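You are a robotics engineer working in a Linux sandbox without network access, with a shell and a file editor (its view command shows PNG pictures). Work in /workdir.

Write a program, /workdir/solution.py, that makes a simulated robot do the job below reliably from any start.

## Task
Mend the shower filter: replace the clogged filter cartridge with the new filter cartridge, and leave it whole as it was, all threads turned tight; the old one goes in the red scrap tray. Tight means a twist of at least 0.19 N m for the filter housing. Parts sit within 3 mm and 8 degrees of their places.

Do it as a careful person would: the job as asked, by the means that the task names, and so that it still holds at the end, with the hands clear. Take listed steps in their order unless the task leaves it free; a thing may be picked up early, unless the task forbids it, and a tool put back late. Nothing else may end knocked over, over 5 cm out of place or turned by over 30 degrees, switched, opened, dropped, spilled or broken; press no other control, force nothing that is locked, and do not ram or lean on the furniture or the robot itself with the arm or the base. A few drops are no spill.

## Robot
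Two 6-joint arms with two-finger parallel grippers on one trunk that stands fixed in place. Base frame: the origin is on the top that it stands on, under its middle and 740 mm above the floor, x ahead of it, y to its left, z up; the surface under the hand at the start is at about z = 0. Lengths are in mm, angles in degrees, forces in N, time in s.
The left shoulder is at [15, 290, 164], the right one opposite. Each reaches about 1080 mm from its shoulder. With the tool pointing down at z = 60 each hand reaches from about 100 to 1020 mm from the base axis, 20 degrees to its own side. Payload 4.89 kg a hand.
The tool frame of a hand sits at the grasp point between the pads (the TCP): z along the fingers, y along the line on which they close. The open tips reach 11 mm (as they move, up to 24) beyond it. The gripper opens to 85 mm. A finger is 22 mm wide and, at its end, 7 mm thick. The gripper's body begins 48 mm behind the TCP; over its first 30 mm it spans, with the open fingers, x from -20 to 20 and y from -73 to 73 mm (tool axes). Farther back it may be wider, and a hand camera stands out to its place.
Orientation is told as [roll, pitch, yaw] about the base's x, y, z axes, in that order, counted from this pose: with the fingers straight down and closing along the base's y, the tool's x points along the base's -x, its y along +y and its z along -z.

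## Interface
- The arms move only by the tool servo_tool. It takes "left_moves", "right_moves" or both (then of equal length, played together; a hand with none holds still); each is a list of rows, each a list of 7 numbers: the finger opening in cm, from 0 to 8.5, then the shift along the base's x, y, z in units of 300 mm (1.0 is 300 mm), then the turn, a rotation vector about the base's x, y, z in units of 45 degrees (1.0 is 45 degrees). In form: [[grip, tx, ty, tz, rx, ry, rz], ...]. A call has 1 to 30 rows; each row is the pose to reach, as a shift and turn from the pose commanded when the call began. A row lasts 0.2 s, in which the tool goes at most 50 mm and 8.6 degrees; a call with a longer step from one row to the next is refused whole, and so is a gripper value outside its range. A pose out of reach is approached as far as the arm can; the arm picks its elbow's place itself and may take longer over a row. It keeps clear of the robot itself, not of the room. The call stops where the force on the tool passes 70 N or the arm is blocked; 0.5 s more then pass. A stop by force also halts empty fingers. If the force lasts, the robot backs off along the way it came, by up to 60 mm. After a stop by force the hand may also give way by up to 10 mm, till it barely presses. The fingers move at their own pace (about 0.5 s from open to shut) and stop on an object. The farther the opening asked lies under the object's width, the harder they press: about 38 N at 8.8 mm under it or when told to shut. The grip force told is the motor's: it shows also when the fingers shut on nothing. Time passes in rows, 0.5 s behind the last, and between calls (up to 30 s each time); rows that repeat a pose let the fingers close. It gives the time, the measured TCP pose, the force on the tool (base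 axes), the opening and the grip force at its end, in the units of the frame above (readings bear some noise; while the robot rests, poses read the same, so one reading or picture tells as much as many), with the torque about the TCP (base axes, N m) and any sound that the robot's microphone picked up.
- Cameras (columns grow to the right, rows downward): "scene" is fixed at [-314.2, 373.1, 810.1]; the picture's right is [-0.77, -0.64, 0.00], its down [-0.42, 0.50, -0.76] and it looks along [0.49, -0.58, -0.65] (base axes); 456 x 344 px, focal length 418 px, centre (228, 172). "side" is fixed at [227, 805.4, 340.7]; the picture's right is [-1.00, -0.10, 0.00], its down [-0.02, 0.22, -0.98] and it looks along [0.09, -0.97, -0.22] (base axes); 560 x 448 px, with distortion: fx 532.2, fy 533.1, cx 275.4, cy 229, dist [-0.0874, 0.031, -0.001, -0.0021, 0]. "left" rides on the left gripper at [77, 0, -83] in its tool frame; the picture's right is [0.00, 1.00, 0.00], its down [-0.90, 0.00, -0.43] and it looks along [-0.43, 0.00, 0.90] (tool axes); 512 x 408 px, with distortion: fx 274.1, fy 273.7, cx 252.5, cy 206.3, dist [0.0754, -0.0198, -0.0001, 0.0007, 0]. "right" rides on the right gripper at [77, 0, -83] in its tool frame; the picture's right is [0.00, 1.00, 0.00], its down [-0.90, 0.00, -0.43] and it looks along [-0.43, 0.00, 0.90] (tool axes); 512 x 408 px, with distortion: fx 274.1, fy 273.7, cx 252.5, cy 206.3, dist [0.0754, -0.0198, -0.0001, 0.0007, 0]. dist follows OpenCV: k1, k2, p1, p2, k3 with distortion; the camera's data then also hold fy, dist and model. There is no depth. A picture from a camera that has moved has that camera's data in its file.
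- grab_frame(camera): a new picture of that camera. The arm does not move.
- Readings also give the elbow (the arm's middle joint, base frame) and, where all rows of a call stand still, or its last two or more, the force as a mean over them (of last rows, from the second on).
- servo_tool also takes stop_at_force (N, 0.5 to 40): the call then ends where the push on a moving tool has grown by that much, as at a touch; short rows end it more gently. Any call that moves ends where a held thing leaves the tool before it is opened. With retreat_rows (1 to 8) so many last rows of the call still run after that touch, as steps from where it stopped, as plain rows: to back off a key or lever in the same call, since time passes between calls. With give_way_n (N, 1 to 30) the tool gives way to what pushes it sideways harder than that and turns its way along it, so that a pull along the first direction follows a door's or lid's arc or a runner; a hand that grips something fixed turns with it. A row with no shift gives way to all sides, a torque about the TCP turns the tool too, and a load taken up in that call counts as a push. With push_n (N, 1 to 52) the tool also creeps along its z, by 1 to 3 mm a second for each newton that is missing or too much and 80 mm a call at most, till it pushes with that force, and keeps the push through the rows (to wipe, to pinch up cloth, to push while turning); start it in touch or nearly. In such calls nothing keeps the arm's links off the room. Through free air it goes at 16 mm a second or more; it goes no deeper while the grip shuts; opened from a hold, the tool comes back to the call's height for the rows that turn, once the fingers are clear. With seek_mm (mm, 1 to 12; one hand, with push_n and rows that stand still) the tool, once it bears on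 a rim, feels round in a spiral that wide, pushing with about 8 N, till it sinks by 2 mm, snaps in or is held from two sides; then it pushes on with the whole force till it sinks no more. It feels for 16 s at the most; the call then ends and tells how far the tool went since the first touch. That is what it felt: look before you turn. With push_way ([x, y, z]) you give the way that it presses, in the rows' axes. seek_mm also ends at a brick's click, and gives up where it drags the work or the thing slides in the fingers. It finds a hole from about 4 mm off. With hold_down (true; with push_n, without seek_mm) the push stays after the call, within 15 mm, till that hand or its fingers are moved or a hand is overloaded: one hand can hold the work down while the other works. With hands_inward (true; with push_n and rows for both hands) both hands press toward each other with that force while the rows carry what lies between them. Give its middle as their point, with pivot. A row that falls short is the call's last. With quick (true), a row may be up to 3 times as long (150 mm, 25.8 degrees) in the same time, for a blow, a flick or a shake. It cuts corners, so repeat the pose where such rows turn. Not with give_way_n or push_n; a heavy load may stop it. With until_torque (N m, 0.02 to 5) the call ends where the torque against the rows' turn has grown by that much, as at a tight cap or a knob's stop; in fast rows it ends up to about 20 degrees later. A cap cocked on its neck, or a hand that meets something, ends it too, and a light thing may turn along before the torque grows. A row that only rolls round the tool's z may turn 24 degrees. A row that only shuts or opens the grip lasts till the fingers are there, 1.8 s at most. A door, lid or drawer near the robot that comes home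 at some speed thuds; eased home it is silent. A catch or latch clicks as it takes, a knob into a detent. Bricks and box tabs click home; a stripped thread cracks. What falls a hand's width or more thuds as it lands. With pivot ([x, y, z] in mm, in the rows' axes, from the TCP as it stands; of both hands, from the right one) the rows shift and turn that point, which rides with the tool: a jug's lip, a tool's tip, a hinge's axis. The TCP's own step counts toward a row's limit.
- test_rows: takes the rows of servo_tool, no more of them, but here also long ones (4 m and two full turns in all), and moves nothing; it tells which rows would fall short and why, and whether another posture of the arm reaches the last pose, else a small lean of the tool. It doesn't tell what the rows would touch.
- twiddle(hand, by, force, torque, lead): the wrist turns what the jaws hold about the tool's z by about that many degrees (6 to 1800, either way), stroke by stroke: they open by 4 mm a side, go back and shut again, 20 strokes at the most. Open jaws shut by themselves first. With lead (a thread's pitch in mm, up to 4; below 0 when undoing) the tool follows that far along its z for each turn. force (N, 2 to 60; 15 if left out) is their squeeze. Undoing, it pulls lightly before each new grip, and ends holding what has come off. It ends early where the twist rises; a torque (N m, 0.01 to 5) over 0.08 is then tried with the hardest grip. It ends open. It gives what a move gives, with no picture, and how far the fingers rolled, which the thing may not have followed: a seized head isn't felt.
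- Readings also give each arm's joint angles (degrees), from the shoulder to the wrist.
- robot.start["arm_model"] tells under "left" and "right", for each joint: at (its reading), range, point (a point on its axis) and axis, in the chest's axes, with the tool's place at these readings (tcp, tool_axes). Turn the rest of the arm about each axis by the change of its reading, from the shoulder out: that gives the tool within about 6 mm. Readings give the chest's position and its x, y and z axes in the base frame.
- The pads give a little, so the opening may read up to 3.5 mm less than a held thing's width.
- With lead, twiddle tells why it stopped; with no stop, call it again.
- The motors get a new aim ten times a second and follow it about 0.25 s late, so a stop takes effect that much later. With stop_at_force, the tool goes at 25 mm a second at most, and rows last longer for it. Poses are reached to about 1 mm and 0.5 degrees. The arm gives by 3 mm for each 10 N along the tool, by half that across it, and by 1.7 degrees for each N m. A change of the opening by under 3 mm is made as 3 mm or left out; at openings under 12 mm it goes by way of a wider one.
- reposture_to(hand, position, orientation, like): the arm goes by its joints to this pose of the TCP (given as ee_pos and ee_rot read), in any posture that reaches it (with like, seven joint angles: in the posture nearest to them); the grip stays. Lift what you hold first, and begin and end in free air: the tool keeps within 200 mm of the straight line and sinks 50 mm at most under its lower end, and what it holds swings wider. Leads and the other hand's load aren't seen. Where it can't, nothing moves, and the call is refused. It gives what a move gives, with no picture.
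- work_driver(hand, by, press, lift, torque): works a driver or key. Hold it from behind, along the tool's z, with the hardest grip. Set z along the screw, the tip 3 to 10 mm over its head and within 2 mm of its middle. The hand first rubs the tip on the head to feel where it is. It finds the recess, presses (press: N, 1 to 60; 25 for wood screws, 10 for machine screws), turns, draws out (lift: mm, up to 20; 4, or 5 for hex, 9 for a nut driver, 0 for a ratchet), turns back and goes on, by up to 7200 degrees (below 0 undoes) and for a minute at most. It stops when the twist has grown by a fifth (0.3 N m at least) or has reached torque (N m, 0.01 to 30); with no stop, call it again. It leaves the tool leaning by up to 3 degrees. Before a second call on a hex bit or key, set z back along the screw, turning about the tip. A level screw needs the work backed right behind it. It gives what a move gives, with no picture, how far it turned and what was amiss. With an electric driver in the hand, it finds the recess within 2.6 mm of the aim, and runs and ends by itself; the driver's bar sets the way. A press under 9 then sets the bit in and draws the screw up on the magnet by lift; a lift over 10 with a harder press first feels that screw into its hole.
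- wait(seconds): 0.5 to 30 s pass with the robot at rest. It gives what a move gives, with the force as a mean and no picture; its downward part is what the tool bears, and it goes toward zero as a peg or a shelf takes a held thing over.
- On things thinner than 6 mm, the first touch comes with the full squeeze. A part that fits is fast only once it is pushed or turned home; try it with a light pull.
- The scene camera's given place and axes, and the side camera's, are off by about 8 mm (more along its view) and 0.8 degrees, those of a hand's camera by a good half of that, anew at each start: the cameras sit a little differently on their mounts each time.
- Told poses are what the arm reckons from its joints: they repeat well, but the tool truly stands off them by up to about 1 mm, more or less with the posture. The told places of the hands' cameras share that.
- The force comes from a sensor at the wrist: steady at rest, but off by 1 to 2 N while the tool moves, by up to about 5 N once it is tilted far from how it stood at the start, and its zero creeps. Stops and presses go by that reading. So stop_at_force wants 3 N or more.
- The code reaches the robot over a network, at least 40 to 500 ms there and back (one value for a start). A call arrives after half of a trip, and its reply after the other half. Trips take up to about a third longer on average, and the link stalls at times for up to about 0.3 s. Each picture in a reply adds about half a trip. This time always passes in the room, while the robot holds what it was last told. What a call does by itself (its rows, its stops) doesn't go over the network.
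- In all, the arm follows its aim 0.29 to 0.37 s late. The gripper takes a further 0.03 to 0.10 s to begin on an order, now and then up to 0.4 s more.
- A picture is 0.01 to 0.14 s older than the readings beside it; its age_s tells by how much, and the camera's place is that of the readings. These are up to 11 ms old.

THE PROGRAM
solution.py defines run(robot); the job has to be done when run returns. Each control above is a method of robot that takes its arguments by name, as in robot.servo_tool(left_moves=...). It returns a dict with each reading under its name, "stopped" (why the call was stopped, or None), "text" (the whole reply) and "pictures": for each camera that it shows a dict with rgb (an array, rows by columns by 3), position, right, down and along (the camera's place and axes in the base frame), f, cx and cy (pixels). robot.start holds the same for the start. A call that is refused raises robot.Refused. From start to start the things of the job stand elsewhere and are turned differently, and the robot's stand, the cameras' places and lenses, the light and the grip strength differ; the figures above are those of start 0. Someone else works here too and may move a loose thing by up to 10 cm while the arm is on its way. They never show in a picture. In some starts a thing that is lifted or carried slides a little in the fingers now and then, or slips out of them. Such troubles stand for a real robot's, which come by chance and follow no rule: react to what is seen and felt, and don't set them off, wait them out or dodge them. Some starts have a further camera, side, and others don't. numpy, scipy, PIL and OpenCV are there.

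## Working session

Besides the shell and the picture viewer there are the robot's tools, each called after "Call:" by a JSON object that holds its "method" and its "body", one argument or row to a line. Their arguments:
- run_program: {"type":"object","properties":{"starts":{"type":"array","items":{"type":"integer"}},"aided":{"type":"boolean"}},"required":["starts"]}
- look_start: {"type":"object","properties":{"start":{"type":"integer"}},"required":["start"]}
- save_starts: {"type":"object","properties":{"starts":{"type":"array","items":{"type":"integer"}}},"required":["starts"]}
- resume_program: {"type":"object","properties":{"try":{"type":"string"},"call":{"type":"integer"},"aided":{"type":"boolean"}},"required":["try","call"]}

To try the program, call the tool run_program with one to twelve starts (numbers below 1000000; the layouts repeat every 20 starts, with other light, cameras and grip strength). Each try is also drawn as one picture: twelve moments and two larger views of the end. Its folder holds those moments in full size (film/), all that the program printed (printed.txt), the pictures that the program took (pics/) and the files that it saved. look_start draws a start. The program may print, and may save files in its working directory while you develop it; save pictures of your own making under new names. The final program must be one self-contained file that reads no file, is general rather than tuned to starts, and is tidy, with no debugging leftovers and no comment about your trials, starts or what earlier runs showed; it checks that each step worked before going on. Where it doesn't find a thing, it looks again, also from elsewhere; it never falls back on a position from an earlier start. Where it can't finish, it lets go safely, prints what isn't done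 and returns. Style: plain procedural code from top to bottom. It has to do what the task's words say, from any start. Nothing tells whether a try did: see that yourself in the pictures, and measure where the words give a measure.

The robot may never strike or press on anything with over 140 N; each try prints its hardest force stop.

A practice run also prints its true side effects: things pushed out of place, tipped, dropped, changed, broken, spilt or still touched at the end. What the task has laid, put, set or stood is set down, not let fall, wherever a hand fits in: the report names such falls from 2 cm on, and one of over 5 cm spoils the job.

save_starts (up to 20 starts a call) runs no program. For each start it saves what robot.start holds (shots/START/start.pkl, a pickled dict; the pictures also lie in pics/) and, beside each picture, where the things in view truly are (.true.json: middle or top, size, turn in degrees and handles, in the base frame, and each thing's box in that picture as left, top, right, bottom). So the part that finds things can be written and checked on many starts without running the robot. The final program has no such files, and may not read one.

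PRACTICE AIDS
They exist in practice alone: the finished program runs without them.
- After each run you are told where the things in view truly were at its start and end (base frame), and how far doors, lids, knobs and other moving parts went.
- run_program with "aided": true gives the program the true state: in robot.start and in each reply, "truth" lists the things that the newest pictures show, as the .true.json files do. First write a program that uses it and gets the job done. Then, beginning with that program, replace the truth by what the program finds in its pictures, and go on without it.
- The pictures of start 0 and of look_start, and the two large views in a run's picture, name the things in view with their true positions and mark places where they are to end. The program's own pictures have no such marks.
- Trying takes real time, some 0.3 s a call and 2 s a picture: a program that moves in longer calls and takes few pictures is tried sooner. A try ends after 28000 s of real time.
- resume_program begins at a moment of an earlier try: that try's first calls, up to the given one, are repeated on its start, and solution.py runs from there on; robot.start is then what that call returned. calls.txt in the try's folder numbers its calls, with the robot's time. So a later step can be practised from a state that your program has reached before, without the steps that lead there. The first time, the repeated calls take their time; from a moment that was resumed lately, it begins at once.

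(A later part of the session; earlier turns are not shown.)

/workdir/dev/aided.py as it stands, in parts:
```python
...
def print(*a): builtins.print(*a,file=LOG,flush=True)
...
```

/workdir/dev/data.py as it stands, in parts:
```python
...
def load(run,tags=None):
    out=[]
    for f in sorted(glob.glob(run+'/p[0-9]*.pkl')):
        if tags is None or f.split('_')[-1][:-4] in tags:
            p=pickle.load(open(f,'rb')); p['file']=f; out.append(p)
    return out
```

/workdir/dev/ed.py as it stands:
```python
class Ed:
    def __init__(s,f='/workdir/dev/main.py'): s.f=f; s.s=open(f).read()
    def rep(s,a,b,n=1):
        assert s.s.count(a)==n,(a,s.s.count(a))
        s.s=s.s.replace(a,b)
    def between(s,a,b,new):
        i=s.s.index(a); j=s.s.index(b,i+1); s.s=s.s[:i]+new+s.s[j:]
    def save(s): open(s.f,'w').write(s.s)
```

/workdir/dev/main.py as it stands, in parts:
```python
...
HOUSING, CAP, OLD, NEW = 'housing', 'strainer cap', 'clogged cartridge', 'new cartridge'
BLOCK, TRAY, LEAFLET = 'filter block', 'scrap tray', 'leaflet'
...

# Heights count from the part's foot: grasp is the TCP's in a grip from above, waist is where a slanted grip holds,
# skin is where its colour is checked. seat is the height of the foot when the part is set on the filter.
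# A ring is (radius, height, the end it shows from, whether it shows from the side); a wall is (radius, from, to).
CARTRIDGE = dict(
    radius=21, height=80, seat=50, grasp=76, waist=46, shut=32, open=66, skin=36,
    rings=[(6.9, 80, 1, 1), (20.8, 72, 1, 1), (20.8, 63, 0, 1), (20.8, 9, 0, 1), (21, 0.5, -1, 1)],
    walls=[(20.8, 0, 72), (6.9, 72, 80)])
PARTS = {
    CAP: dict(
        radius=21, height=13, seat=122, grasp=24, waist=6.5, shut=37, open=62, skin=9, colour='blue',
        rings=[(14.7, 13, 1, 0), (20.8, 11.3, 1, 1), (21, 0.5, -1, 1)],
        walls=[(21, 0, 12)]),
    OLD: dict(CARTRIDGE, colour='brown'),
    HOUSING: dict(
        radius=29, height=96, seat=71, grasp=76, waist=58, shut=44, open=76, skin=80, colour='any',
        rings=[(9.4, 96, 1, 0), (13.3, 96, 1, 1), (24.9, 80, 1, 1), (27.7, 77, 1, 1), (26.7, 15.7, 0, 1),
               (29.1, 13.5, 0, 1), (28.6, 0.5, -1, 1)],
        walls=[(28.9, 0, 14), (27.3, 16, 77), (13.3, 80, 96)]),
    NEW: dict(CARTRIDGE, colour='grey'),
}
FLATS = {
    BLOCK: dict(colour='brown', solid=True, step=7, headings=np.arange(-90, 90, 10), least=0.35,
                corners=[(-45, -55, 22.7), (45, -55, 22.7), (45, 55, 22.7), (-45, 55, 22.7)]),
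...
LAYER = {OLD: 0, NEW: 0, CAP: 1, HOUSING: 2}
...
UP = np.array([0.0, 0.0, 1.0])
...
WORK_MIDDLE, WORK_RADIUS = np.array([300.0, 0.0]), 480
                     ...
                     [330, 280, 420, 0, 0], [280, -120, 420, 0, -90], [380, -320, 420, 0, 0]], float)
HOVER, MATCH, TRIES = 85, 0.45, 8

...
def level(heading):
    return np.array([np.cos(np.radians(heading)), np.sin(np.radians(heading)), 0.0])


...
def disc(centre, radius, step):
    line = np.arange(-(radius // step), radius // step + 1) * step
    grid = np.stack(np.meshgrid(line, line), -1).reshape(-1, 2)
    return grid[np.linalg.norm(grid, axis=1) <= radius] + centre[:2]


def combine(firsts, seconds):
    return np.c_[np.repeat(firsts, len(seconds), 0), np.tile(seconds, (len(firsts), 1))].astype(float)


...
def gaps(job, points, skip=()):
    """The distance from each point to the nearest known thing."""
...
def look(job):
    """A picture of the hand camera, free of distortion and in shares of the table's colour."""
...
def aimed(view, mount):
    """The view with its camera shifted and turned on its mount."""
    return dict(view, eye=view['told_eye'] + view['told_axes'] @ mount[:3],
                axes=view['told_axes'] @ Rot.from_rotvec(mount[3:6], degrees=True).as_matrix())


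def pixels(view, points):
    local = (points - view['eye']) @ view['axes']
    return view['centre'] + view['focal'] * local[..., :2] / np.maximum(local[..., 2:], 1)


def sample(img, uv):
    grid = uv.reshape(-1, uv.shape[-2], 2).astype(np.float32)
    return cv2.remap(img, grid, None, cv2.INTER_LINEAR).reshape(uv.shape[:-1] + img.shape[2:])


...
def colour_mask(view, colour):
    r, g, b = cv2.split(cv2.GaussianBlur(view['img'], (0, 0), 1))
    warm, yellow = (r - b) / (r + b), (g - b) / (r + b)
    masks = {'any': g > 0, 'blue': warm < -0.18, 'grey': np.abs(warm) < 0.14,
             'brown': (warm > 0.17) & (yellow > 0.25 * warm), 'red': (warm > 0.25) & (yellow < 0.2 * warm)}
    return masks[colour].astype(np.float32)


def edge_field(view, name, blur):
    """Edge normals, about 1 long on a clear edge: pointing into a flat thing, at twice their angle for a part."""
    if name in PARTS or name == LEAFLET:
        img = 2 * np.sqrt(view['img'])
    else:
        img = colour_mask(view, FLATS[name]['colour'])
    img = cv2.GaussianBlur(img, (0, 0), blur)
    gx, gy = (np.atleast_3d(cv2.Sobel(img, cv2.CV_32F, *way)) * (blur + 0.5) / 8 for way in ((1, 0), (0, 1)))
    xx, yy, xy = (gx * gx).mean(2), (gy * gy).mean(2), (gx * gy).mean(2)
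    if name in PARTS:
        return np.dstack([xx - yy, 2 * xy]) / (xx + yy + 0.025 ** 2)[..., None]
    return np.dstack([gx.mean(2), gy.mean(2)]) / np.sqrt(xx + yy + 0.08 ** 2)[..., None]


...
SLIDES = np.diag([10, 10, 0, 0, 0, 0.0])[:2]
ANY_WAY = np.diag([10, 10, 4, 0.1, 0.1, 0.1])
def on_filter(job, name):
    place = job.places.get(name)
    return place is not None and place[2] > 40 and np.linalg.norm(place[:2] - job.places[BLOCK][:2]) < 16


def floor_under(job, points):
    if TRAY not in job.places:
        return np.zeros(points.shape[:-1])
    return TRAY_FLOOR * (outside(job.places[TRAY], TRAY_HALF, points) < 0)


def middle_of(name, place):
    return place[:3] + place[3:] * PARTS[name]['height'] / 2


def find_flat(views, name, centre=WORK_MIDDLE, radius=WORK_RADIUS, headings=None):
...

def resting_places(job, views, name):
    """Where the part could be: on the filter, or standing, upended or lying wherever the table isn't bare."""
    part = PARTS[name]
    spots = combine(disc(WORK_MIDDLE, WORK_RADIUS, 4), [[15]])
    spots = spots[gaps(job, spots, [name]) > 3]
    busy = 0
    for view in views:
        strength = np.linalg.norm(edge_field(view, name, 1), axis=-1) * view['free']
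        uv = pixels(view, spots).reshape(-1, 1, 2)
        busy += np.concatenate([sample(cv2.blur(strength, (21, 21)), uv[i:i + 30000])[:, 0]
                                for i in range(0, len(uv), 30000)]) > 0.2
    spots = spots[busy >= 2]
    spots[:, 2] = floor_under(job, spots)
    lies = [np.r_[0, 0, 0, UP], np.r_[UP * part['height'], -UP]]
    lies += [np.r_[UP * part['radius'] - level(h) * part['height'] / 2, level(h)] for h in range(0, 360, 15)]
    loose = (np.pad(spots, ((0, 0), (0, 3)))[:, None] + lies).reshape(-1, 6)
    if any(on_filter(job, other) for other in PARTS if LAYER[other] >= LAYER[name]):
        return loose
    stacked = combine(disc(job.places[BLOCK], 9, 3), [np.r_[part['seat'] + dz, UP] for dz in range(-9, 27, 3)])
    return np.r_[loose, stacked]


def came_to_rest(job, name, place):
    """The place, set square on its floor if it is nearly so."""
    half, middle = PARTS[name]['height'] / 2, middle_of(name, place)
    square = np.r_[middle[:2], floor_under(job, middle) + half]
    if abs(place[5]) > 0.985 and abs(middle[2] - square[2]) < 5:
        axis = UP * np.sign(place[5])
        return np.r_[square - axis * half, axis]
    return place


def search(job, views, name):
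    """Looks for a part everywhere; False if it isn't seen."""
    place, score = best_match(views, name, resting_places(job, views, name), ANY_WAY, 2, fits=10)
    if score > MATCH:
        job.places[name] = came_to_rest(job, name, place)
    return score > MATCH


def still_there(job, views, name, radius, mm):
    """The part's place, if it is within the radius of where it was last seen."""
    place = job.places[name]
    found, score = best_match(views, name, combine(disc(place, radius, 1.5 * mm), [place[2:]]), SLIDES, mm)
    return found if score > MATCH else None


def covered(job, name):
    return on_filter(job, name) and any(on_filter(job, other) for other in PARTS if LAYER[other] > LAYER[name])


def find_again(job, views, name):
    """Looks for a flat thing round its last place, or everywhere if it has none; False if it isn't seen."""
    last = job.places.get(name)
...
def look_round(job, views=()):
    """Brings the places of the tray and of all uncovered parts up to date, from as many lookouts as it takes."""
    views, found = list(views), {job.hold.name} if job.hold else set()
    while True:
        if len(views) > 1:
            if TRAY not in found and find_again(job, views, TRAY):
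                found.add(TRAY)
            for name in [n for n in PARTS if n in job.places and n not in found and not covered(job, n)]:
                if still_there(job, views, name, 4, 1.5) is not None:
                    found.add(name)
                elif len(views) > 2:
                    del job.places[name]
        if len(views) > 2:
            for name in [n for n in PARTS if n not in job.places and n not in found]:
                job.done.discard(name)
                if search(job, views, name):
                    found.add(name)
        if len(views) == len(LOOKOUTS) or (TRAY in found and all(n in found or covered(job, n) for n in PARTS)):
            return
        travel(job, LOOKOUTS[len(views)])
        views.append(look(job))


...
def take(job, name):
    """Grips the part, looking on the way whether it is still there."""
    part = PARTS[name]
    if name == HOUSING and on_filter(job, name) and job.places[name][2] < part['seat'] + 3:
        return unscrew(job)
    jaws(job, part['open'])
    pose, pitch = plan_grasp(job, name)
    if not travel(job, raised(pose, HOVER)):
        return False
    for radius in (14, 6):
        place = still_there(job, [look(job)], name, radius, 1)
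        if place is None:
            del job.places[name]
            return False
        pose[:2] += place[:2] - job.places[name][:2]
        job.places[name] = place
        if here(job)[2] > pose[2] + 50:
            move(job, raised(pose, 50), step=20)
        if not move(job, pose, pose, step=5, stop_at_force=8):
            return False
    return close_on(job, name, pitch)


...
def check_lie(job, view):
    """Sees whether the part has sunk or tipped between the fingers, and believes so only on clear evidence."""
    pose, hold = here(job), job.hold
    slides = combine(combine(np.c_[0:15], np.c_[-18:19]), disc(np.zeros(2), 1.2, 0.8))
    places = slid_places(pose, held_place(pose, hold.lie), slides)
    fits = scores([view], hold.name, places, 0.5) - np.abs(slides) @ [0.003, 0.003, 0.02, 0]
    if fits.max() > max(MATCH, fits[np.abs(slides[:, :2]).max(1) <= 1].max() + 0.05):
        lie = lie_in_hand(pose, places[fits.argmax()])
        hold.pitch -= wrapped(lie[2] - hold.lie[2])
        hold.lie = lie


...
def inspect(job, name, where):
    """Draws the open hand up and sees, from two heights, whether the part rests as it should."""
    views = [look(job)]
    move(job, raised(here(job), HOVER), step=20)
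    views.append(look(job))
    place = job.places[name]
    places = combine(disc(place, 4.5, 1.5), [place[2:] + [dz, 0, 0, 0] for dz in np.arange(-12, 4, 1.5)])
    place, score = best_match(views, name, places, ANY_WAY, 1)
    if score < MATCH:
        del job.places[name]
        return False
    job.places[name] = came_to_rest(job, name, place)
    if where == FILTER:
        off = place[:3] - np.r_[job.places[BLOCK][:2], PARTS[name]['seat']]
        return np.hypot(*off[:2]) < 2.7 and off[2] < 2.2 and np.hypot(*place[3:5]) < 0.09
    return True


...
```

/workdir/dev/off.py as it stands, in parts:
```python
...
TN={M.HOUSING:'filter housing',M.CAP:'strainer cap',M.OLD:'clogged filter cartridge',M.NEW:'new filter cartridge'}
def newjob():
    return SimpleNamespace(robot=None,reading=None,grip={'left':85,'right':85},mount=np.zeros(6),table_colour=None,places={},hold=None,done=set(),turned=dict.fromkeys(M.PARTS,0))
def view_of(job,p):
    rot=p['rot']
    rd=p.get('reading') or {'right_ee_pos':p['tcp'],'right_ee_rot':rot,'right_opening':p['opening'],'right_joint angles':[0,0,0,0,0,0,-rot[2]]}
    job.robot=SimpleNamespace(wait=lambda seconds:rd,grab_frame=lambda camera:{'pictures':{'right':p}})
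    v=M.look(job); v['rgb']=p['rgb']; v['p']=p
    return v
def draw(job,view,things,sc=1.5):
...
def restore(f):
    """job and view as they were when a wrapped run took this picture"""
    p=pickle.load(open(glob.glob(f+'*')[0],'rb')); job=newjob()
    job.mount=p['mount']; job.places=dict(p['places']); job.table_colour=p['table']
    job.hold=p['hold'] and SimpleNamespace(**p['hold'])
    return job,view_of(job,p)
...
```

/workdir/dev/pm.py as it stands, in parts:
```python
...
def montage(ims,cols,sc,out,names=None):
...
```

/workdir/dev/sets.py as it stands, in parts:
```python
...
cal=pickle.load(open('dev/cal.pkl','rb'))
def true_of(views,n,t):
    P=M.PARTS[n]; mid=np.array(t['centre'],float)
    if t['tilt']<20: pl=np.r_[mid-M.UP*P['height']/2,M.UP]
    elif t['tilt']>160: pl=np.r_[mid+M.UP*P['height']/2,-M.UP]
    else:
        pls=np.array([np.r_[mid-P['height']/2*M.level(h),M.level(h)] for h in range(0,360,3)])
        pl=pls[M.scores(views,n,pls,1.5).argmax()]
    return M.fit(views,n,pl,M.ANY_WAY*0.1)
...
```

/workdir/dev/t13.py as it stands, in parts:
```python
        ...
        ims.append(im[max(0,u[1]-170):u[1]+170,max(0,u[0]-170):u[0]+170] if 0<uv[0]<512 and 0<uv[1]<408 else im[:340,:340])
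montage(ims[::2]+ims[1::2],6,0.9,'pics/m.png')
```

```bash
cd /workdir/dev && python3 - <<'EOF'
from ed import Ed
e=Ed()
e.between("# Heights count from","FLATS = {",'''# Heights count from the part's foot: grasp is the TCP's in a grip from above, waist is where a slanted grip holds,
# skin is where its colour is checked. seat is the height of the foot when the part is set on the filter.
# A ring is (radius, height, the end it shows from, whether it shows from the side); a wall is (radius, from, to).
# least is the score from which a thing counts as seen.
CARTRIDGE = dict(
    radius=21, height=80, seat=50, grasp=76, waist=46, shut=32, open=66, skin=36, least=0.5,
    rings=[(6.9, 80, 1, 1), (20.8, 72, 1, 1), (20.8, 63, 0, 1), (20.8, 9, 0, 1), (21, 0.5, -1, 1)],
    walls=[(20.8, 0, 72), (6.9, 72, 80)])
PARTS = {
    CAP: dict(
        radius=21, height=13, seat=122, grasp=24, waist=6.5, shut=37, open=62, skin=9, least=0.5, colour='blue',
        rings=[(14.7, 13, 1, 0), (20.8, 11.3, 1, 1), (21, 0.5, -1, 1)],
        walls=[(21, 0, 12)]),
    OLD: dict(CARTRIDGE, colour='brown'),
    NEW: dict(CARTRIDGE, colour='grey'),
    HOUSING: dict(
        radius=29, height=96, seat=71, grasp=76, waist=58, shut=44, open=76, skin=80, least=0.33, colour='any',
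        rings=[(9.4, 96, 1, 0), (13.3, 96, 1, 1), (24.9, 80, 1, 1), (27.7, 77, 1, 1), (26.9, 15.2, 0, 1),
               (29.1, 13.5, 0, 1), (28.8, 0.3, -1, 1), (26, 0.5, -1, 0)],
        walls=[(28.9, 0, 14), (27.5, 16, 77)]),
}
''')
e.rep("HOVER, MATCH, TRIES = 85, 0.45, 8","HOVER, TRIES = 85, 8")
e.rep("0.025 ** 2)","0.018 ** 2)")
e.between("def resting_places(","def came_to_rest",'''def without_known(job, view):
    """The view with all known things blanked out."""
    rows, columns = view['free'].shape
    uv = np.dstack(np.meshgrid(np.arange(1.5, columns, 4), np.arange(1.5, rows, 4)))
    rays = np.dstack([(uv - view['centre']) / view['focal'], np.ones(uv.shape[:2])]) @ view['axes'].T
    rays /= np.minimum(rays[..., 2:], -0.1)
    clear = np.all([gaps(job, view['eye'] + rays * (z - view['eye'][2])) > 4 for z in range(0, 270, 9)], 0)
    return dict(view, free=view['free'] * cv2.resize(clear.astype(np.float32), (columns, rows)))


def resting_places(job, views, name):
    """Where the part could be standing, upended or lying: wherever two views show more than the bare table."""
    part = PARTS[name]
    spots = combine(disc(WORK_MIDDLE, WORK_RADIUS, 5), [[part['radius']]])
    spots = spots[(gaps(job, spots) > 10) & (spots[:, 0] > 0)]
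    busy = 0
    for view in views:
        edges = np.linalg.norm(edge_field(view, name, 1), axis=-1) > 0.7
        edges = edges * view['free'] * cv2.dilate(colour_mask(view, part['colour']), np.ones((5, 5)))
        busy += sample(cv2.blur(edges, (35, 35)), pixels(view, spots)) > 0.04
    spots = np.r_[spots[busy >= 2], spots[:1]]
    spots[:, 2] = floor_under(job, spots)
    lies = [np.r_[0, 0, 0, UP], np.r_[UP * part['height'], -UP]]
    lies += [np.r_[UP * part['radius'] - level(h) * part['height'] / 2, level(h)] for h in range(0, 360, 12)]
    return (np.pad(spots, ((0, 0), (0, 3)))[:, None] + lies).reshape(-1, 6)


''')
e.between("def search(","def covered(",'''def search(job, views, name):
    """Looks for a part among the things not yet known, then on the filter; False if it isn't seen."""
    part, unknown = PARTS[name], [without_known(job, view) for view in views]
    place, score = best_match(unknown, name, resting_places(job, unknown, name), ANY_WAY, 2.5, fits=10)
    if score < part['least'] and not any(on_filter(job, other) for other in PARTS if LAYER[other] >= LAYER[name]):
        stacked = combine(disc(job.places[BLOCK], 6, 3), [np.r_[part['seat'] + dz, UP] for dz in range(-9, 27, 3)])
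        place, score = best_match(views, name, stacked, ANY_WAY / 4, 1.5)
        score *= score > 0.58
    if score > part['least']:
        job.places[name] = came_to_rest(job, name, place)
    return name in job.places


def still_there(job, views, name, radius, mm):
    """The part's place, if the best match within the radius lies close to where it was last seen."""
    place = job.places[name]
    found, score = best_match(views, name, combine(disc(place, radius, 1.5 * mm), [place[2:]]), SLIDES, mm)
    return found if score > PARTS[name]['least'] and np.linalg.norm(found - place) < 12 else None


''')
e.rep("still_there(job, views, name, 4, 1.5)","still_there(job, views, name, 30, 1.5)")
e.rep("""    for radius in (14, 6):
        place = still_there(job, [look(job)], name, radius, 1)""","""    for _ in range(2):
        place = still_there(job, [look(job)], name, 35, 1)""")
e.rep("max(MATCH, fits[","max(PARTS[hold.name]['least'], fits[")
e.rep("if score < MATCH:","if score < PARTS[name]['least']:")
e.save()
EOF
cd .. && cat > dev/t16.py <<'EOF'
from sets import *
bm=M.best_match
def best_match(views,name,places,*a,**k):
    r=bm(views,name,places,*a,**k); print('    ',name[:7],len(places),r[0],round(r[1],2),end=''); return r
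M.best_match=best_match
def truth_places(job,vs,T):
    job.places={M.BLOCK:M.find_flat(vs,M.BLOCK)}
    for n in (M.TRAY,M.LEAFLET): M.find_again(job,vs,n)
def test(tag,job,vs,T,names):
    for n in names:
        t=time.time(); print(tag,len(vs),end=''); ok=M.search(job,vs,n)
        print('  ->',M.middle_of(n,job.places[n])-T[TN[n]]['centre'] if ok else None,T[TN[n]]['tilt'],'%.0fs'%(time.time()-t))
for r in ('102','109','113'):
    run='runs/012_start'+r; ps=load(run); job=newjob(); view_of(job,ps[0]); job.mount=np.array(cal[run][:6])
    far=[view_of(job,p) for p in ps[16:19]]; T=ps[18]['truth']
    truth_places(job,far,T); test(r,job,far,T,list(M.PARTS))
    del job.places[M.HOUSING]; job.places['x']=None; del job.places['x']
for ks in ((45,46,47),(45,46,47,48,49,50)):
    vs=[]
    for k in ks: job,v=restore('runs/014_start8/p%02d_'%k); vs.append(v)
    test('8',job,vs,v['p']['truth'],[M.HOUSING])
    job.places['housing']=job.places.get('housing'); pl=job.places.pop('housing')
    # with the true one blanked out: what do false ones score?
    M.PARTS['x']=M.PARTS[M.HOUSING]; M.LAYER['x']=-1; job.places['x']=pl; test('8 false',job,vs,v['p']['truth'],[M.HOUSING]); del M.PARTS['x']
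for r in (1,2,7,8,9,15):
    vs=[]; job,v=restore(f'runs/014_start{r}/p10_'); mount=job.mount; pl=job.places
    for k in (1,2,3): vs.append(M.aimed(restore(f'runs/014_start{r}/p%02d_'%k)[1],mount)) if k>1 else vs.append(M.aimed(view_of(job,load(f'runs/014_start{r}')[0]),mount))
    T=vs[2]['p']['truth']; del job.places[M.NEW]; job.places.pop(M.HOUSING,None)
    job.places[M.HOUSING]=np.r_[job.places[M.BLOCK][:2],62,M.UP]; test(r,job,vs,T,[M.NEW]); del job.places[M.HOUSING]; test(r,job,vs,T,[M.HOUSING])
EOF
python3 dev/t16.py
```

```text
Still running in the background as job /tmp/bash_jobs.1000/a9dfcebd67ac (pid 3642).
```

```bash
cat /tmp/bash_jobs.1000/a9dfcebd67ac/stdout /tmp/bash_jobs.1000/a9dfcebd67ac/stderr; top -bn1 | head -12
```

```text
top - 19:22:05 up  3:28,  0 users,  load average: 1.09, 1.00, 0.84
Tasks: 84 total, 2 running, 82 sleep, 0 d-sleep, 0 stopped, 0 zombie
%Cpu(s): 48.8 us,  2.4 sy,  0.0 ni, 48.8 id,  0.0 wa,  0.0 hi,  0.0 si,  0.0 st 
MiB Mem :   3984.7 total,   3168.3 free,    505.7 used,    538.2 buff/cache     
MiB Swap:      0.0 total,      0.0 free,      0.0 used.   3479.0 avail Mem 

  PID USER      PR  NI    VIRT    RES    SHR S  %CPU  %MEM     TIME+ COMMAND
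 3646 agent     20   0  717524 218656  57320 R 103.9   5.4  10:03.42 python3.13
    1 root      10 -10   65916  13552  10076 S   0.0   0.3   1:01.78 process_a+
    2 root      20   0       0      0      0 S   0.0   0.0   0:00.00 kthreadd
    3 root      20   0       0      0      0 S   0.0   0.0   0:00.00 pool_work+
    4 root       0 -20       0      0      0 I   0.0   0.0   0:00.00 kworker/R+
```

```bash
kill -- -$(cat /tmp/bash_jobs.1000/a9dfcebd67ac/pid); cd /workdir; timeout 100 python3 -u dev/t16.py
```

```text
102 3     straine 10432 [ 143.6 -142.6   -1.6   -0.    -0.     1. ] 0.94  -> [-0.5 -0.6  0.5] 0 1s
102 3     clogged 15616 [136.7 147.2  -1.7   0.   -0.    1. ] 0.85  -> [-0.9  0.2  0. ] 0 3s
102 3     new car 180448 [318.2 -60.1  -1.5   0.    0.    1. ] 0.78  -> [-0.5 -1.   0. ] 0 19s
102 3     housing 186080 [151.5  32.2  29.6   0.5   0.9  -0. ] 0.43  -> [-0.3 -0.8 -0.6] 91 36s
109 3     straine 11328 [262.8 102.2  -0.3   0.   -0.    1. ] 0.93  -> [-1.2 -1.9  0.5] 0 2s
109 3     clogged 16224 [ 107.1 -153.7   20.     0.6    0.8    0. ] 0.77  -> [-1.1 -1.4 -0.8] 90 3s
109 3
```

```bash
cd /workdir && cat > dev/t17.py <<'EOF'
from sets import *
ims=[]
def show(job,vs):
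    for v in vs:
        u=M.without_known(job,v); e=np.linalg.norm(M.edge_field(u,M.HOUSING,1.5),axis=-1)
        im=draw(job,v,[],1); im=(im*(0.35+0.65*u['free'][...,None])).astype(np.uint8); im[(e>0.8)&(u['free']>.5)]=(0,0,255); ims.append(im)
for r in ('102','109'):
    run='runs/012_start'+r; ps=load(run); job=newjob(); view_of(job,ps[0]); job.mount=np.array(cal[run][:6])
    far=[view_of(job,p) for p in ps[16:19]]
    for n in M.FLATS: M.find_again(job,far,n)
    show(job,far)
vs=[]
for k in range(45,51): job,v=restore('runs/014_start8/p%02d_'%k); vs.append(v)
show(job,vs)
montage(ims,3,1,'pics/m.png')
EOF
python3 dev/t17.py
```

```text
(no output)
```

View /workdir/pics/m.png

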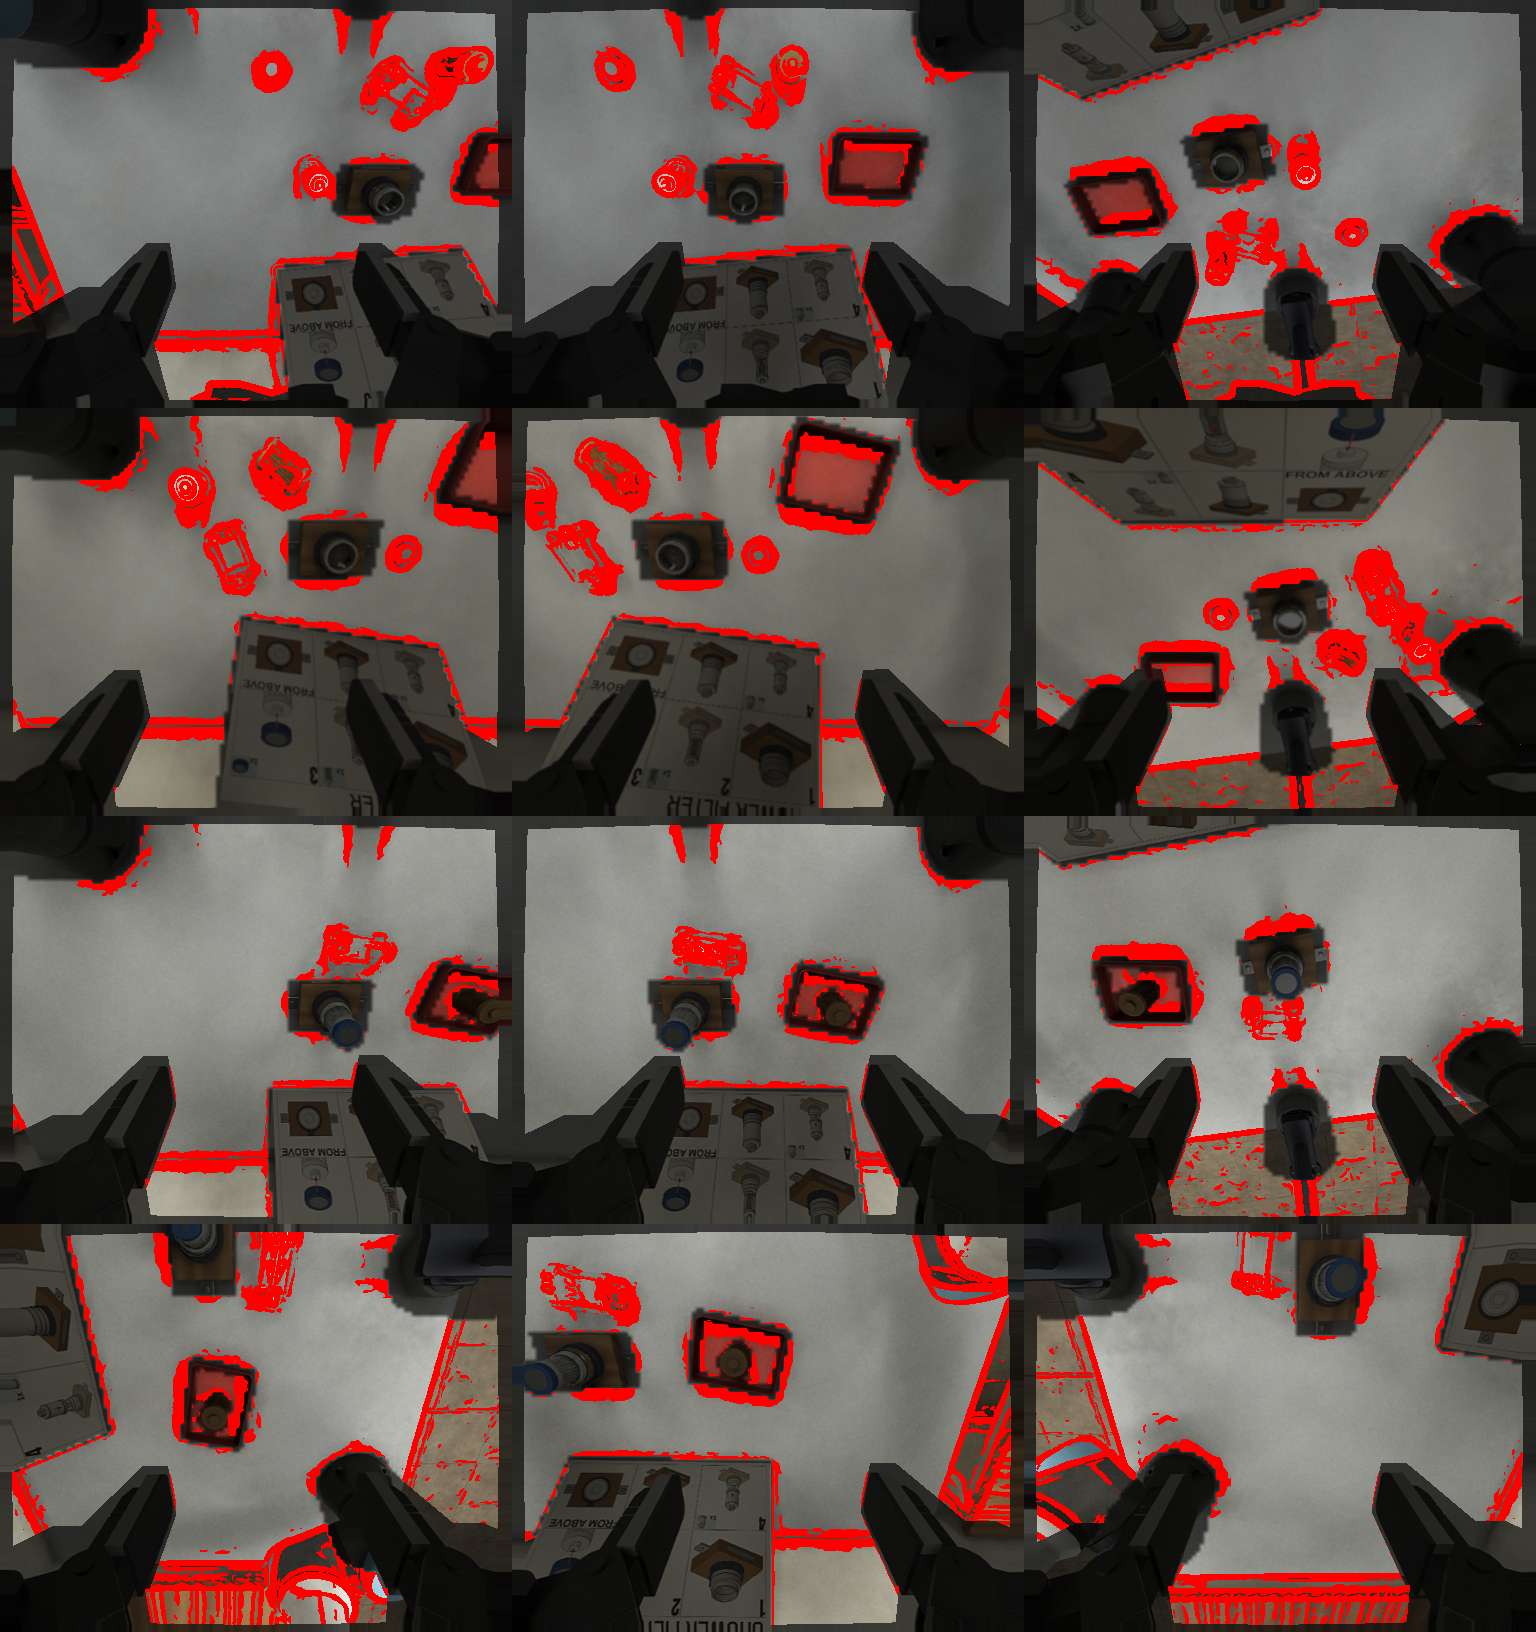

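```bash
cd /workdir/dev && python3 - <<'EOF'
from ed import Ed
e=Ed()
e.between("def resting_places(","    spots[:, 2] = floor_under(job, spots)",'''def resting_places(job, views, name):
    """Where the part could be standing, upended or lying: on the spots where two views show the most sharp edges."""
    part = PARTS[name]
    spots = combine(disc(WORK_MIDDLE, WORK_RADIUS, 5), [[part['radius']]])
    spots = spots[gaps(job, spots) > 10]
    busy = []
    for view in views:
        detail = cv2.GaussianBlur(view['img'], (0, 0), 1) / cv2.GaussianBlur(view['img'], (0, 0), 2.5)
        sharp = (np.abs(detail - 1).mean(2) > 0.025) * cv2.erode(view['free'], np.ones((7, 7)))
        sharp *= cv2.dilate(colour_mask(view, part['colour']), np.ones((5, 5)))
        busy.append(sample(cv2.GaussianBlur(sharp, (0, 0), 14), pixels(view, spots)))
    spots = spots[np.argsort(np.sort(busy, 0)[-2])[-1000:]]
''')
e.rep("WORK_MIDDLE, WORK_RADIUS = np.array([300.0, 0.0]), 480","WORK_MIDDLE, WORK_RADIUS = np.array([330.0, 0.0]), 480")
e.rep("    spots = spots[gaps(job, spots) > 10]\n","    spots = spots[(gaps(job, spots) > 10) & (np.abs(spots[:, 0] - WORK_MIDDLE[0]) < 350)]\n")
e.save()
EOF
cd .. && timeout 570 python3 -u dev/t16.py
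```

```text
102 3     straine 32000 [ 143.6 -142.6   -1.6   -0.    -0.     1. ] 0.94  -> [-0.5 -0.6  0.5] 0 3s
102 3     clogged 32000 [136.7 147.2  -1.7   0.   -0.    1. ] 0.85  -> [-0.9  0.2  0. ] 0 6s
102 3     new car 32000 [318.2 -60.1  -1.5   0.    0.    1. ] 0.78  -> [-0.5 -1.   0. ] 0 6s
102 3     housing 32000 [151.5  32.2  29.6   0.5   0.9  -0. ] 0.43  -> [-0.3 -0.8 -0.6] 91 11s
109 3     straine 32000 [262.8 102.2  -0.3   0.   -0.    1. ] 0.93  -> [-1.2 -1.9  0.5] 0 3s
109 3     clogged 32000 [ 107.1 -153.7   20.     0.6    0.8    0. ] 0.77  -> [-1.1 -1.4 -0.8] 90 6s
109 3     new car 32000 [ 155.4 -261.4   75.2   -0.    -0.    -1. ] 0.75  -> [-1.3 -1.   0. ] 0 5s
109 3     housing 32000 [ 219.1 -220.5   29.8    0.9    0.4   -0. ] 0.51  -> [-1.  -1.6 -0.3] 91 9s
113 3     straine 32000 [129.7  65.4  -0.8  -0.    0.    1. ] 0.95  -> [-1.3  0.5  0.5] 0 3s
113 3     clogged 32000 [ 203.1 -133.5   19.8   -0.7   -0.7   -0. ] 0.78  -> [ 0.1 -0.1 -1.6] 90 5s
113 3     new car 32000 [ 347.2 -160.9   -1.2    0.     0.     1. ] 0.84  -> [-0.8  0.6  0. ] 0 4s
113 3     housing 32000 [108.  220.9  -2.8   0.   -0.    1. ] 0.61  -> [-1.2  0.8  0. ] 0 8s
8 3     housing 32000 [415.6 195.7  31.   -1.    0.3   0. ] 0.34  -> [121.4 197.4   4.2] 91 9s
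8 false 3     housing 32000 [240.6 -37.6  28.4   0.2   1.   -0. ] 0.44  -> [ 0.1 -1.2 -1.4] 91 11s
8 6     housing 32000 [241.2 -37.9  28.8   0.1   1.   -0. ] 0.47  -> [ 0.3 -1.4 -1. ] 91 19s
8 false 6     housing 32000 [298.5 205.7  25.9   1.   -0.2   0.1] 0.47  -> [ 97.1 184.4   1.6] 91 21s
1 3     new car 32000 [ 409.8 -342.9   -1.1   -0.     0.     1. ] 0.76  -> [ 0.5 -2.7  0. ] 0 4s
1 3     housing 32000 [231.3 102.9  32.9  -0.9  -0.5   0.1] 0.35  -> [-116.3  161.1  -74. ] 0 9s
2 3     new car 32000 [318.4 -61.2  -0.7  -0.    0.    1. ] 0.78  -> [-0.9 -1.8  0. ] 0 5s
2 3     housing 32000 [375.  281.3  22.2  -1.   -0.    0.2] 0.33  -> [-27.4 210.5 -80.2] 0 11s
7 3     new car 32000 [ 180.  -186.    -1.3   -0.     0.     1. ] 0.82  -> [ 0.7 -0.4  0. ] 0 4s
7 3     housing 32000 [ 79.2 123.1  37.    1.   -0.2   0. ] 0.36  -> [-129.1   92.2  -71.9] 0 8s
8 3     new car 32000 [ 216.5 -159.6   -0.9    0.     0.     1. ] 0.79  -> [ 0.6 -2.   0. ] 0 6s
8 3     housing 32000 [376.5 188.6  33.   -1.    0.2  -0.1] 0.39  -> [-25.  229.7 -80.7] 0 10s
9 3     new car 32000 [ 155.2 -262.3   -0.3    0.     0.     1. ] 0.75  -> [-0.5 -0.6  0. ] 0 4s
9 3     housing 32000 [117.2 183.4  27.2   1.   -0.2  -0. ] 0.46  -> [-90.9 203.6 -84. ] 0 8s
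15 3     new car 32000 [ 179.3 -209.6   -2.3   -0.     0.     1. ] 0.85  -> [-0.9 -1.1  0. ] 0 4s
15 3     housing 32000 [218.3 180.5  36.6   0.8  -0.5  -0.1] 0.43  -> [-46.3 184.7 -75.9] 0 8s
```

```bash
cd /workdir/dev && python3 - <<'EOF'
from ed import Ed
e=Ed()
e.between("    lies = [np.r_[0, 0, 0, UP]","def came_to_rest",'''    lies = [np.r_[0, 0, 0, UP]] + [np.r_[UP * part['height'], -UP]] * (name == CAP)
    lies += [np.r_[UP * part['radius'] - level(h) * part['height'] / 2, level(h)] for h in range(0, 360, 12)]
    places = (np.pad(spots, ((0, 0), (0, 3)))[:, None] + lies).reshape(-1, 6)
    core = places[:, :3] + places[:, 3:] * part['height'] * np.array([0.25, 0.45, 0.65])[:, None, None]
    room = gaps(job, core).min(0)
    return places[room >= min(part['radius'] - 8, room.max())]


''')
e.save()
EOF
cd .. && timeout 570 python3 -u dev/t16.py
```

```text
102 3     straine 32000 [ 143.6 -142.6   -1.6   -0.    -0.     1. ] 0.94  -> [-0.5 -0.6  0.5] 0 2s
102 3     clogged 31000 [136.7 147.2  -1.7   0.   -0.    1. ] 0.85  -> [-0.9  0.2  0. ] 0 4s
102 3     new car 29093 [318.2 -60.1  -1.5   0.    0.    1. ] 0.78  -> [-0.5 -1.   0. ] 0 3s
102 3     housing 25153 [151.5  32.2  29.6   0.5   0.9  -0. ] 0.43  -> [-0.3 -0.8 -0.6] 91 5s
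109 3     straine 31028 [262.8 102.2  -0.3   0.   -0.    1. ] 0.93  -> [-1.2 -1.9  0.5] 0 2s
109 3     clogged 29721 [ 107.1 -153.7   20.     0.6    0.8    0. ] 0.77  -> [-1.1 -1.4 -0.8] 90 3s
109 3     new car 31000 [ 154.2 -265.4    0.4    0.     0.1    1. ] 0.75  -> [-1.2 -2.4  0. ] 0 3s
109 3     housing 26426 [ 219.1 -220.5   29.8    0.9    0.4   -0. ] 0.51  -> [-1.  -1.6 -0.3] 91 7s
113 3     straine 30199 [129.7  65.4  -0.8  -0.    0.    1. ] 0.95  -> [-1.3  0.5  0.5] 0 2s
113 3     clogged 28582 [ 203.1 -133.5   19.8   -0.7   -0.7   -0. ] 0.78  -> [ 0.1 -0.1 -1.6] 90 4s
113 3     new car 29788 [ 347.2 -160.9   -1.2    0.     0.     1. ] 0.84  -> [-0.8  0.6  0. ] 0 4s
113 3     housing 23298 [108.  220.9  -2.8   0.   -0.    1. ] 0.61  -> [-1.2  0.8  0. ] 0 6s
8 3     housing 21450 [240.6 -37.6  28.4   0.2   1.   -0. ] 0.44  -> [ 0.1 -1.2 -1.4] 91 6s
8 false 3     housing 7426 [293.9 198.1  28.8   1.   -0.3   0. ] 0.25     housing 156 [350.  -30.8  61.2  -0.    0.    1. ] 0.39  -> None 91 4s
8 6     housing 24493 [241.2 -37.9  28.8   0.1   1.   -0. ] 0.47  -> [ 0.3 -1.4 -1. ] 91 14s
8 false 6     housing 16368 [297.5 191.5  32.8   1.   -0.1   0. ] 0.32     housing 156 [348.7 -30.3  62.2  -0.   -0.    1. ] 0.49  -> None 91 11s
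1 3     new car 29621 [ 409.8 -342.9   -1.1   -0.     0.     1. ] 0.76  -> [ 0.5 -2.7  0. ] 0 5s
1 3     housing 11458 [231.3 102.9  32.9  -0.9  -0.5   0.1] 0.35  -> [-116.3  161.1  -74. ] 0 4s
2 3     new car 27724 [318.4 -61.2  -0.7  -0.    0.    1. ] 0.78  -> [-0.9 -1.8  0. ] 0 3s
2 3     housing 12362 [339.3 274.7  32.7  -1.   -0.   -0. ] 0.26     housing 156 [354.   69.4  61.2  -0.   -0.    1. ] 0.69  -> [-1.1 -0.8 -0.8] 0 5s
7 3     new car 26467 [ 180.  -186.    -1.3   -0.     0.     1. ] 0.82  -> [ 0.7 -0.4  0. ] 0 4s
7 3     housing 6962 [ 79.2 123.1  37.    1.   -0.2   0. ] 0.36  -> [-129.1   92.2  -71.9] 0 4s
8 3     new car 30199 [ 216.5 -159.6   -0.9    0.     0.     1. ] 0.79  -> [ 0.6 -2.   0. ] 0 4s
8 3     housing 14471 [376.5 188.6  33.   -1.    0.2  -0.1] 0.39  -> [-25.  229.7 -80.7] 0 5s
9 3     new car 28048 [ 155.2 -262.3   -0.3    0.     0.     1. ] 0.75  -> [-0.5 -0.6  0. ] 0 4s
9 3     housing 13291 [198.  218.   20.8   1.    0.    0. ] 0.32     housing 156 [254.8 -30.4  60.7   0.   -0.    1. ] 0.74  -> [-0.2 -0.4 -1.3] 0 5s
15 3     new car 28619 [ 179.3 -209.6   -2.3   -0.     0.     1. ] 0.85  -> [-0.9 -1.1  0. ] 0 4s
15 3     housing 10820 [192.9 185.8  33.4   0.9  -0.4  -0. ] 0.3     housing 156 [304.9 -29.1  60.4  -0.   -0.    1. ] 0.69  -> [-0.1  0.7 -1.6] 0 5s
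```

```bash
cd /workdir && cat > dev/t17.py <<'EOF'
from sets import *
ims=[]
def show(job,vs):
    for v in vs:
        im=draw(job,v,[],1); ims.append(im[:300])
        for a,b,g in ((0.7,1.5,8000),(1,2.5,4000)):
            d=cv2.GaussianBlur(v['img'],(0,0),a).mean(2)/cv2.GaussianBlur(v['img'],(0,0),b).mean(2)-1
            ims.append(np.clip(np.sqrt(cv2.GaussianBlur(d*d,(0,0),1.5))*g,0,255).astype(np.uint8)[:300])
for r in ('102',):
    run='runs/012_start'+r; ps=load(run); job=newjob(); view_of(job,ps[0]); job.mount=np.array(cal[run][:6])
    show(job,[view_of(job,p) for p in ps[17:18]])
job,v=restore('runs/014_start8/p46_'); show(job,[v])
for r in (1,7):
    job,v=restore(f'runs/014_start{r}/p02_'); show(job,[v])
montage(ims,3,1,'pics/m.png')
EOF
python3 dev/t17.py
```

```text
(no output)
```

View /workdir/pics/m.png

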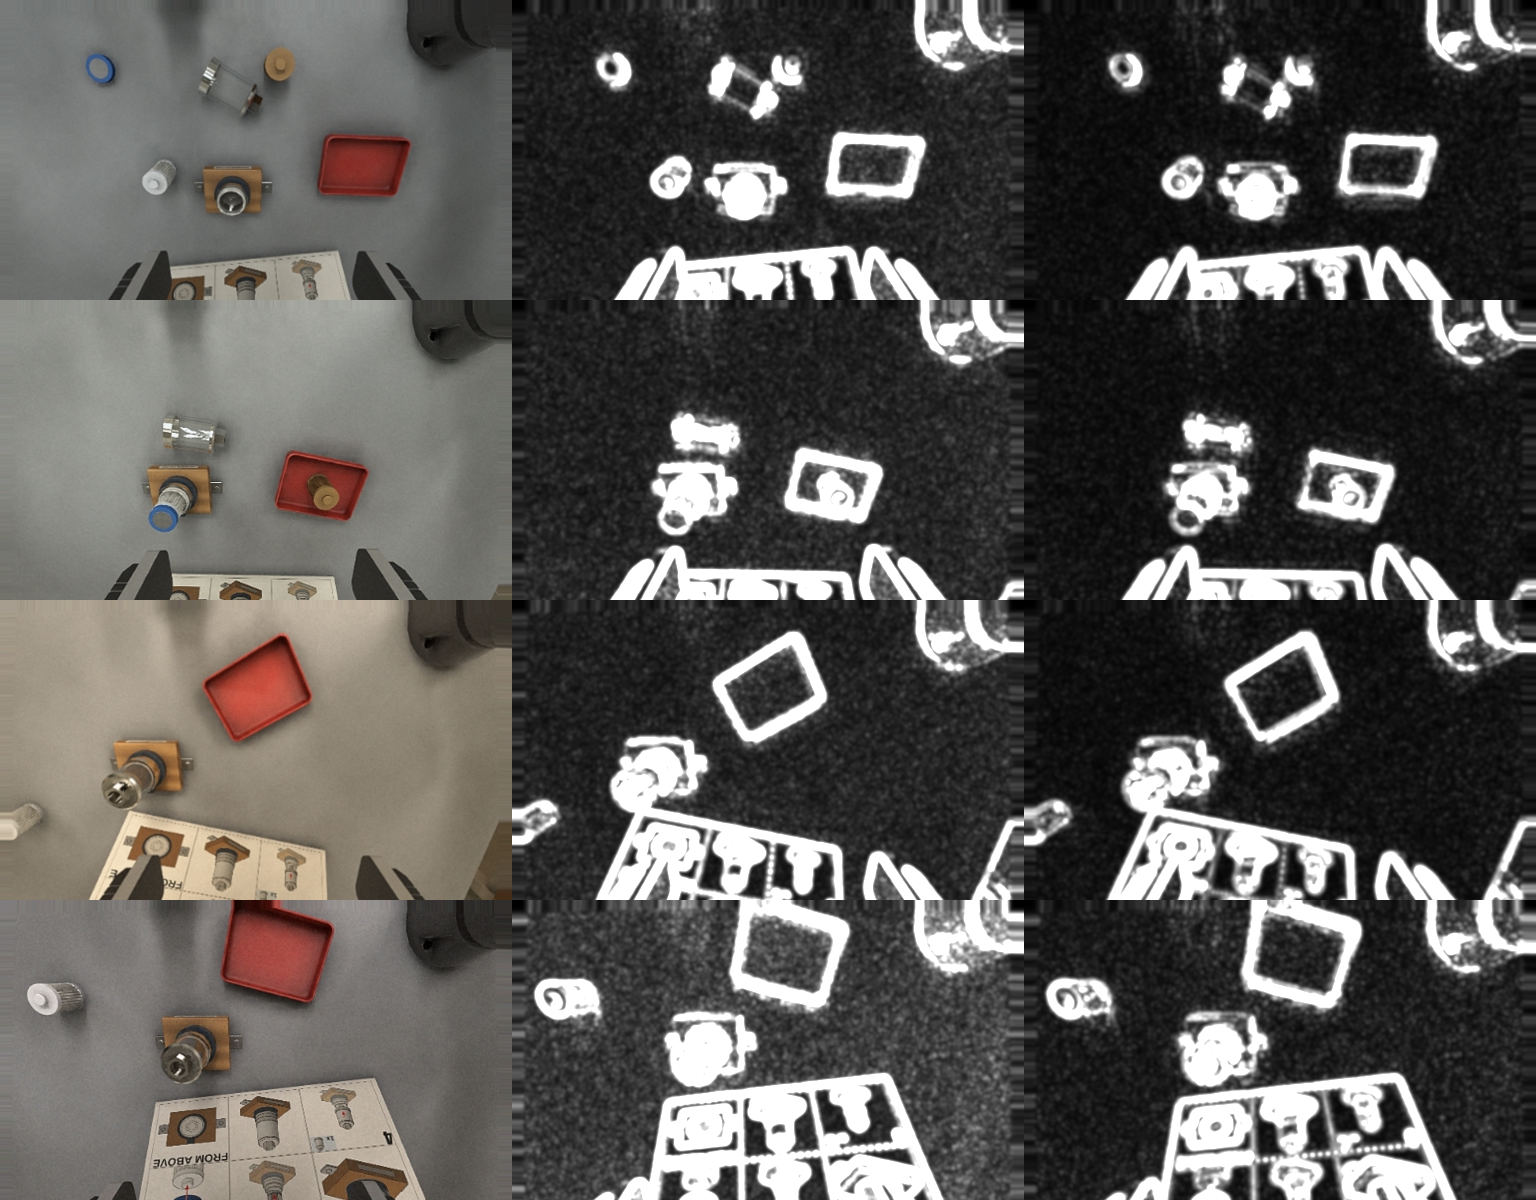

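```bash
cd /workdir && cat > dev/t18.py <<'EOF'
from sets import *
def busy(job,views,name,spots):
    b=[]; part=M.PARTS[name]
    for view in [M.without_known(job,v) for v in views]:
        detail = cv2.GaussianBlur(view['img'], (0, 0), 1) / cv2.GaussianBlur(view['img'], (0, 0), 2.5)
        sharp = (np.abs(detail - 1).mean(2) > 0.025) * cv2.erode(view['free'], np.ones((7, 7)))
        sharp *= cv2.dilate(M.colour_mask(view, part['colour']), np.ones((5, 5)))
        b.append(M.sample(cv2.GaussianBlur(sharp, (0, 0), 14), M.pixels(view, spots)))
    return np.sort(b,0)[-2]
def test(tag,job,vs,T):
    S=build0(job,vs,T)
    allp=dict(job.places,**S); out=tag
    for n in S:
        job.places={k:v for k,v in allp.items() if k!=n}
        out+=' %s %.3f'%(n[:7],busy(job,vs,n,np.array([np.r_[T[TN[n]]['centre'][:2],M.PARTS[n]['radius']]]))[0])
    job.places=allp
    spots=M.combine(M.disc(M.WORK_MIDDLE,480,5),[[29]]); spots=spots[(M.gaps(job,spots)>10)&(np.abs(spots[:,0]-330)<350)]
    b=busy(job,vs,M.HOUSING,spots); print(out,'| false max %.3f'%b.max(),spots[b.argmax()],[int((b>t).sum()) for t in (.02,.04,.06,.08)])
def build0(job,vs,T): return {n:true_of(vs,n,T[TN[n]]) for n in M.PARTS}
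for r in ('102','109','113'):
    run='runs/012_start'+r; ps=load(run); job=newjob(); view_of(job,ps[0]); job.mount=np.array(cal[run][:6])
    far=[view_of(job,p) for p in ps[16:19]]; T=ps[18]['truth']
    for n in M.FLATS: M.find_again(job,far,n)
    test(r,job,far,T)
for ks in ((45,46,47),(45,46,47,48,49,50)):
    vs=[]
    for k in ks: job,v=restore('runs/014_start8/p%02d_'%k); vs.append(v)
    test('8',job,vs,v['p']['truth'])
for r in (1,2,7,8,9,15):
    job,v=restore(f'runs/014_start{r}/p10_')
    vs=[view_of(job,p) for p in load(f'runs/014_start{r}')[:3]]
    test(str(r),job,vs,vs[2]['p']['truth'])
EOF
python3 dev/t18.py
```

```text
102 straine 0.339 clogged 0.354 new car 0.457 housing 0.283 | false max 0.045 [275. 295.  29.] [366, 60, 0, 0]
109 straine 0.299 clogged 0.501 new car 0.498 housing 0.250 | false max 0.068 [655. 325.  29.] [682, 199, 26, 0]
113 straine 0.346 clogged 0.544 new car 0.461 housing 0.249 | false max 0.074 [270. 165.  29.] [1197, 385, 70, 0]
8 straine 0.000 clogged 0.437 new car 0.001 housing 0.329 | false max 0.066 [310. 205.  29.] [157, 101, 18, 0]
8 straine 0.000 clogged 0.449 new car 0.001 housing 0.480 | false max 0.228 [-15. 225.  29.] [1134, 599, 396, 254]
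1 straine 0.000 clogged 0.000 new car 0.413 housing 0.003 | false max 0.035 [370. -60.  29.] [213, 0, 0, 0]
2 straine 0.000 clogged 0.000 new car 0.455 housing 0.002 | false max 0.037 [270. 295.  29.] [155, 0, 0, 0]
7 straine 0.000 clogged 0.000 new car 0.533 housing 0.003 | false max 0.078 [ 635. -370.   29.] [1216, 376, 94, 0]
8 straine 0.000 clogged 0.000 new car 0.492 housing 0.001 | false max 0.050 [315. 230.  29.] [305, 76, 0, 0]
9 straine 0.000 clogged 0.000 new car 0.469 housing 0.002 | false max 0.063 [205. 215.  29.] [478, 129, 8, 0]
15 straine 0.000 clogged 0.000 new car 0.508 housing 0.001 | false max 0.044 [230. 240.  29.] [217, 15, 0, 0]
```

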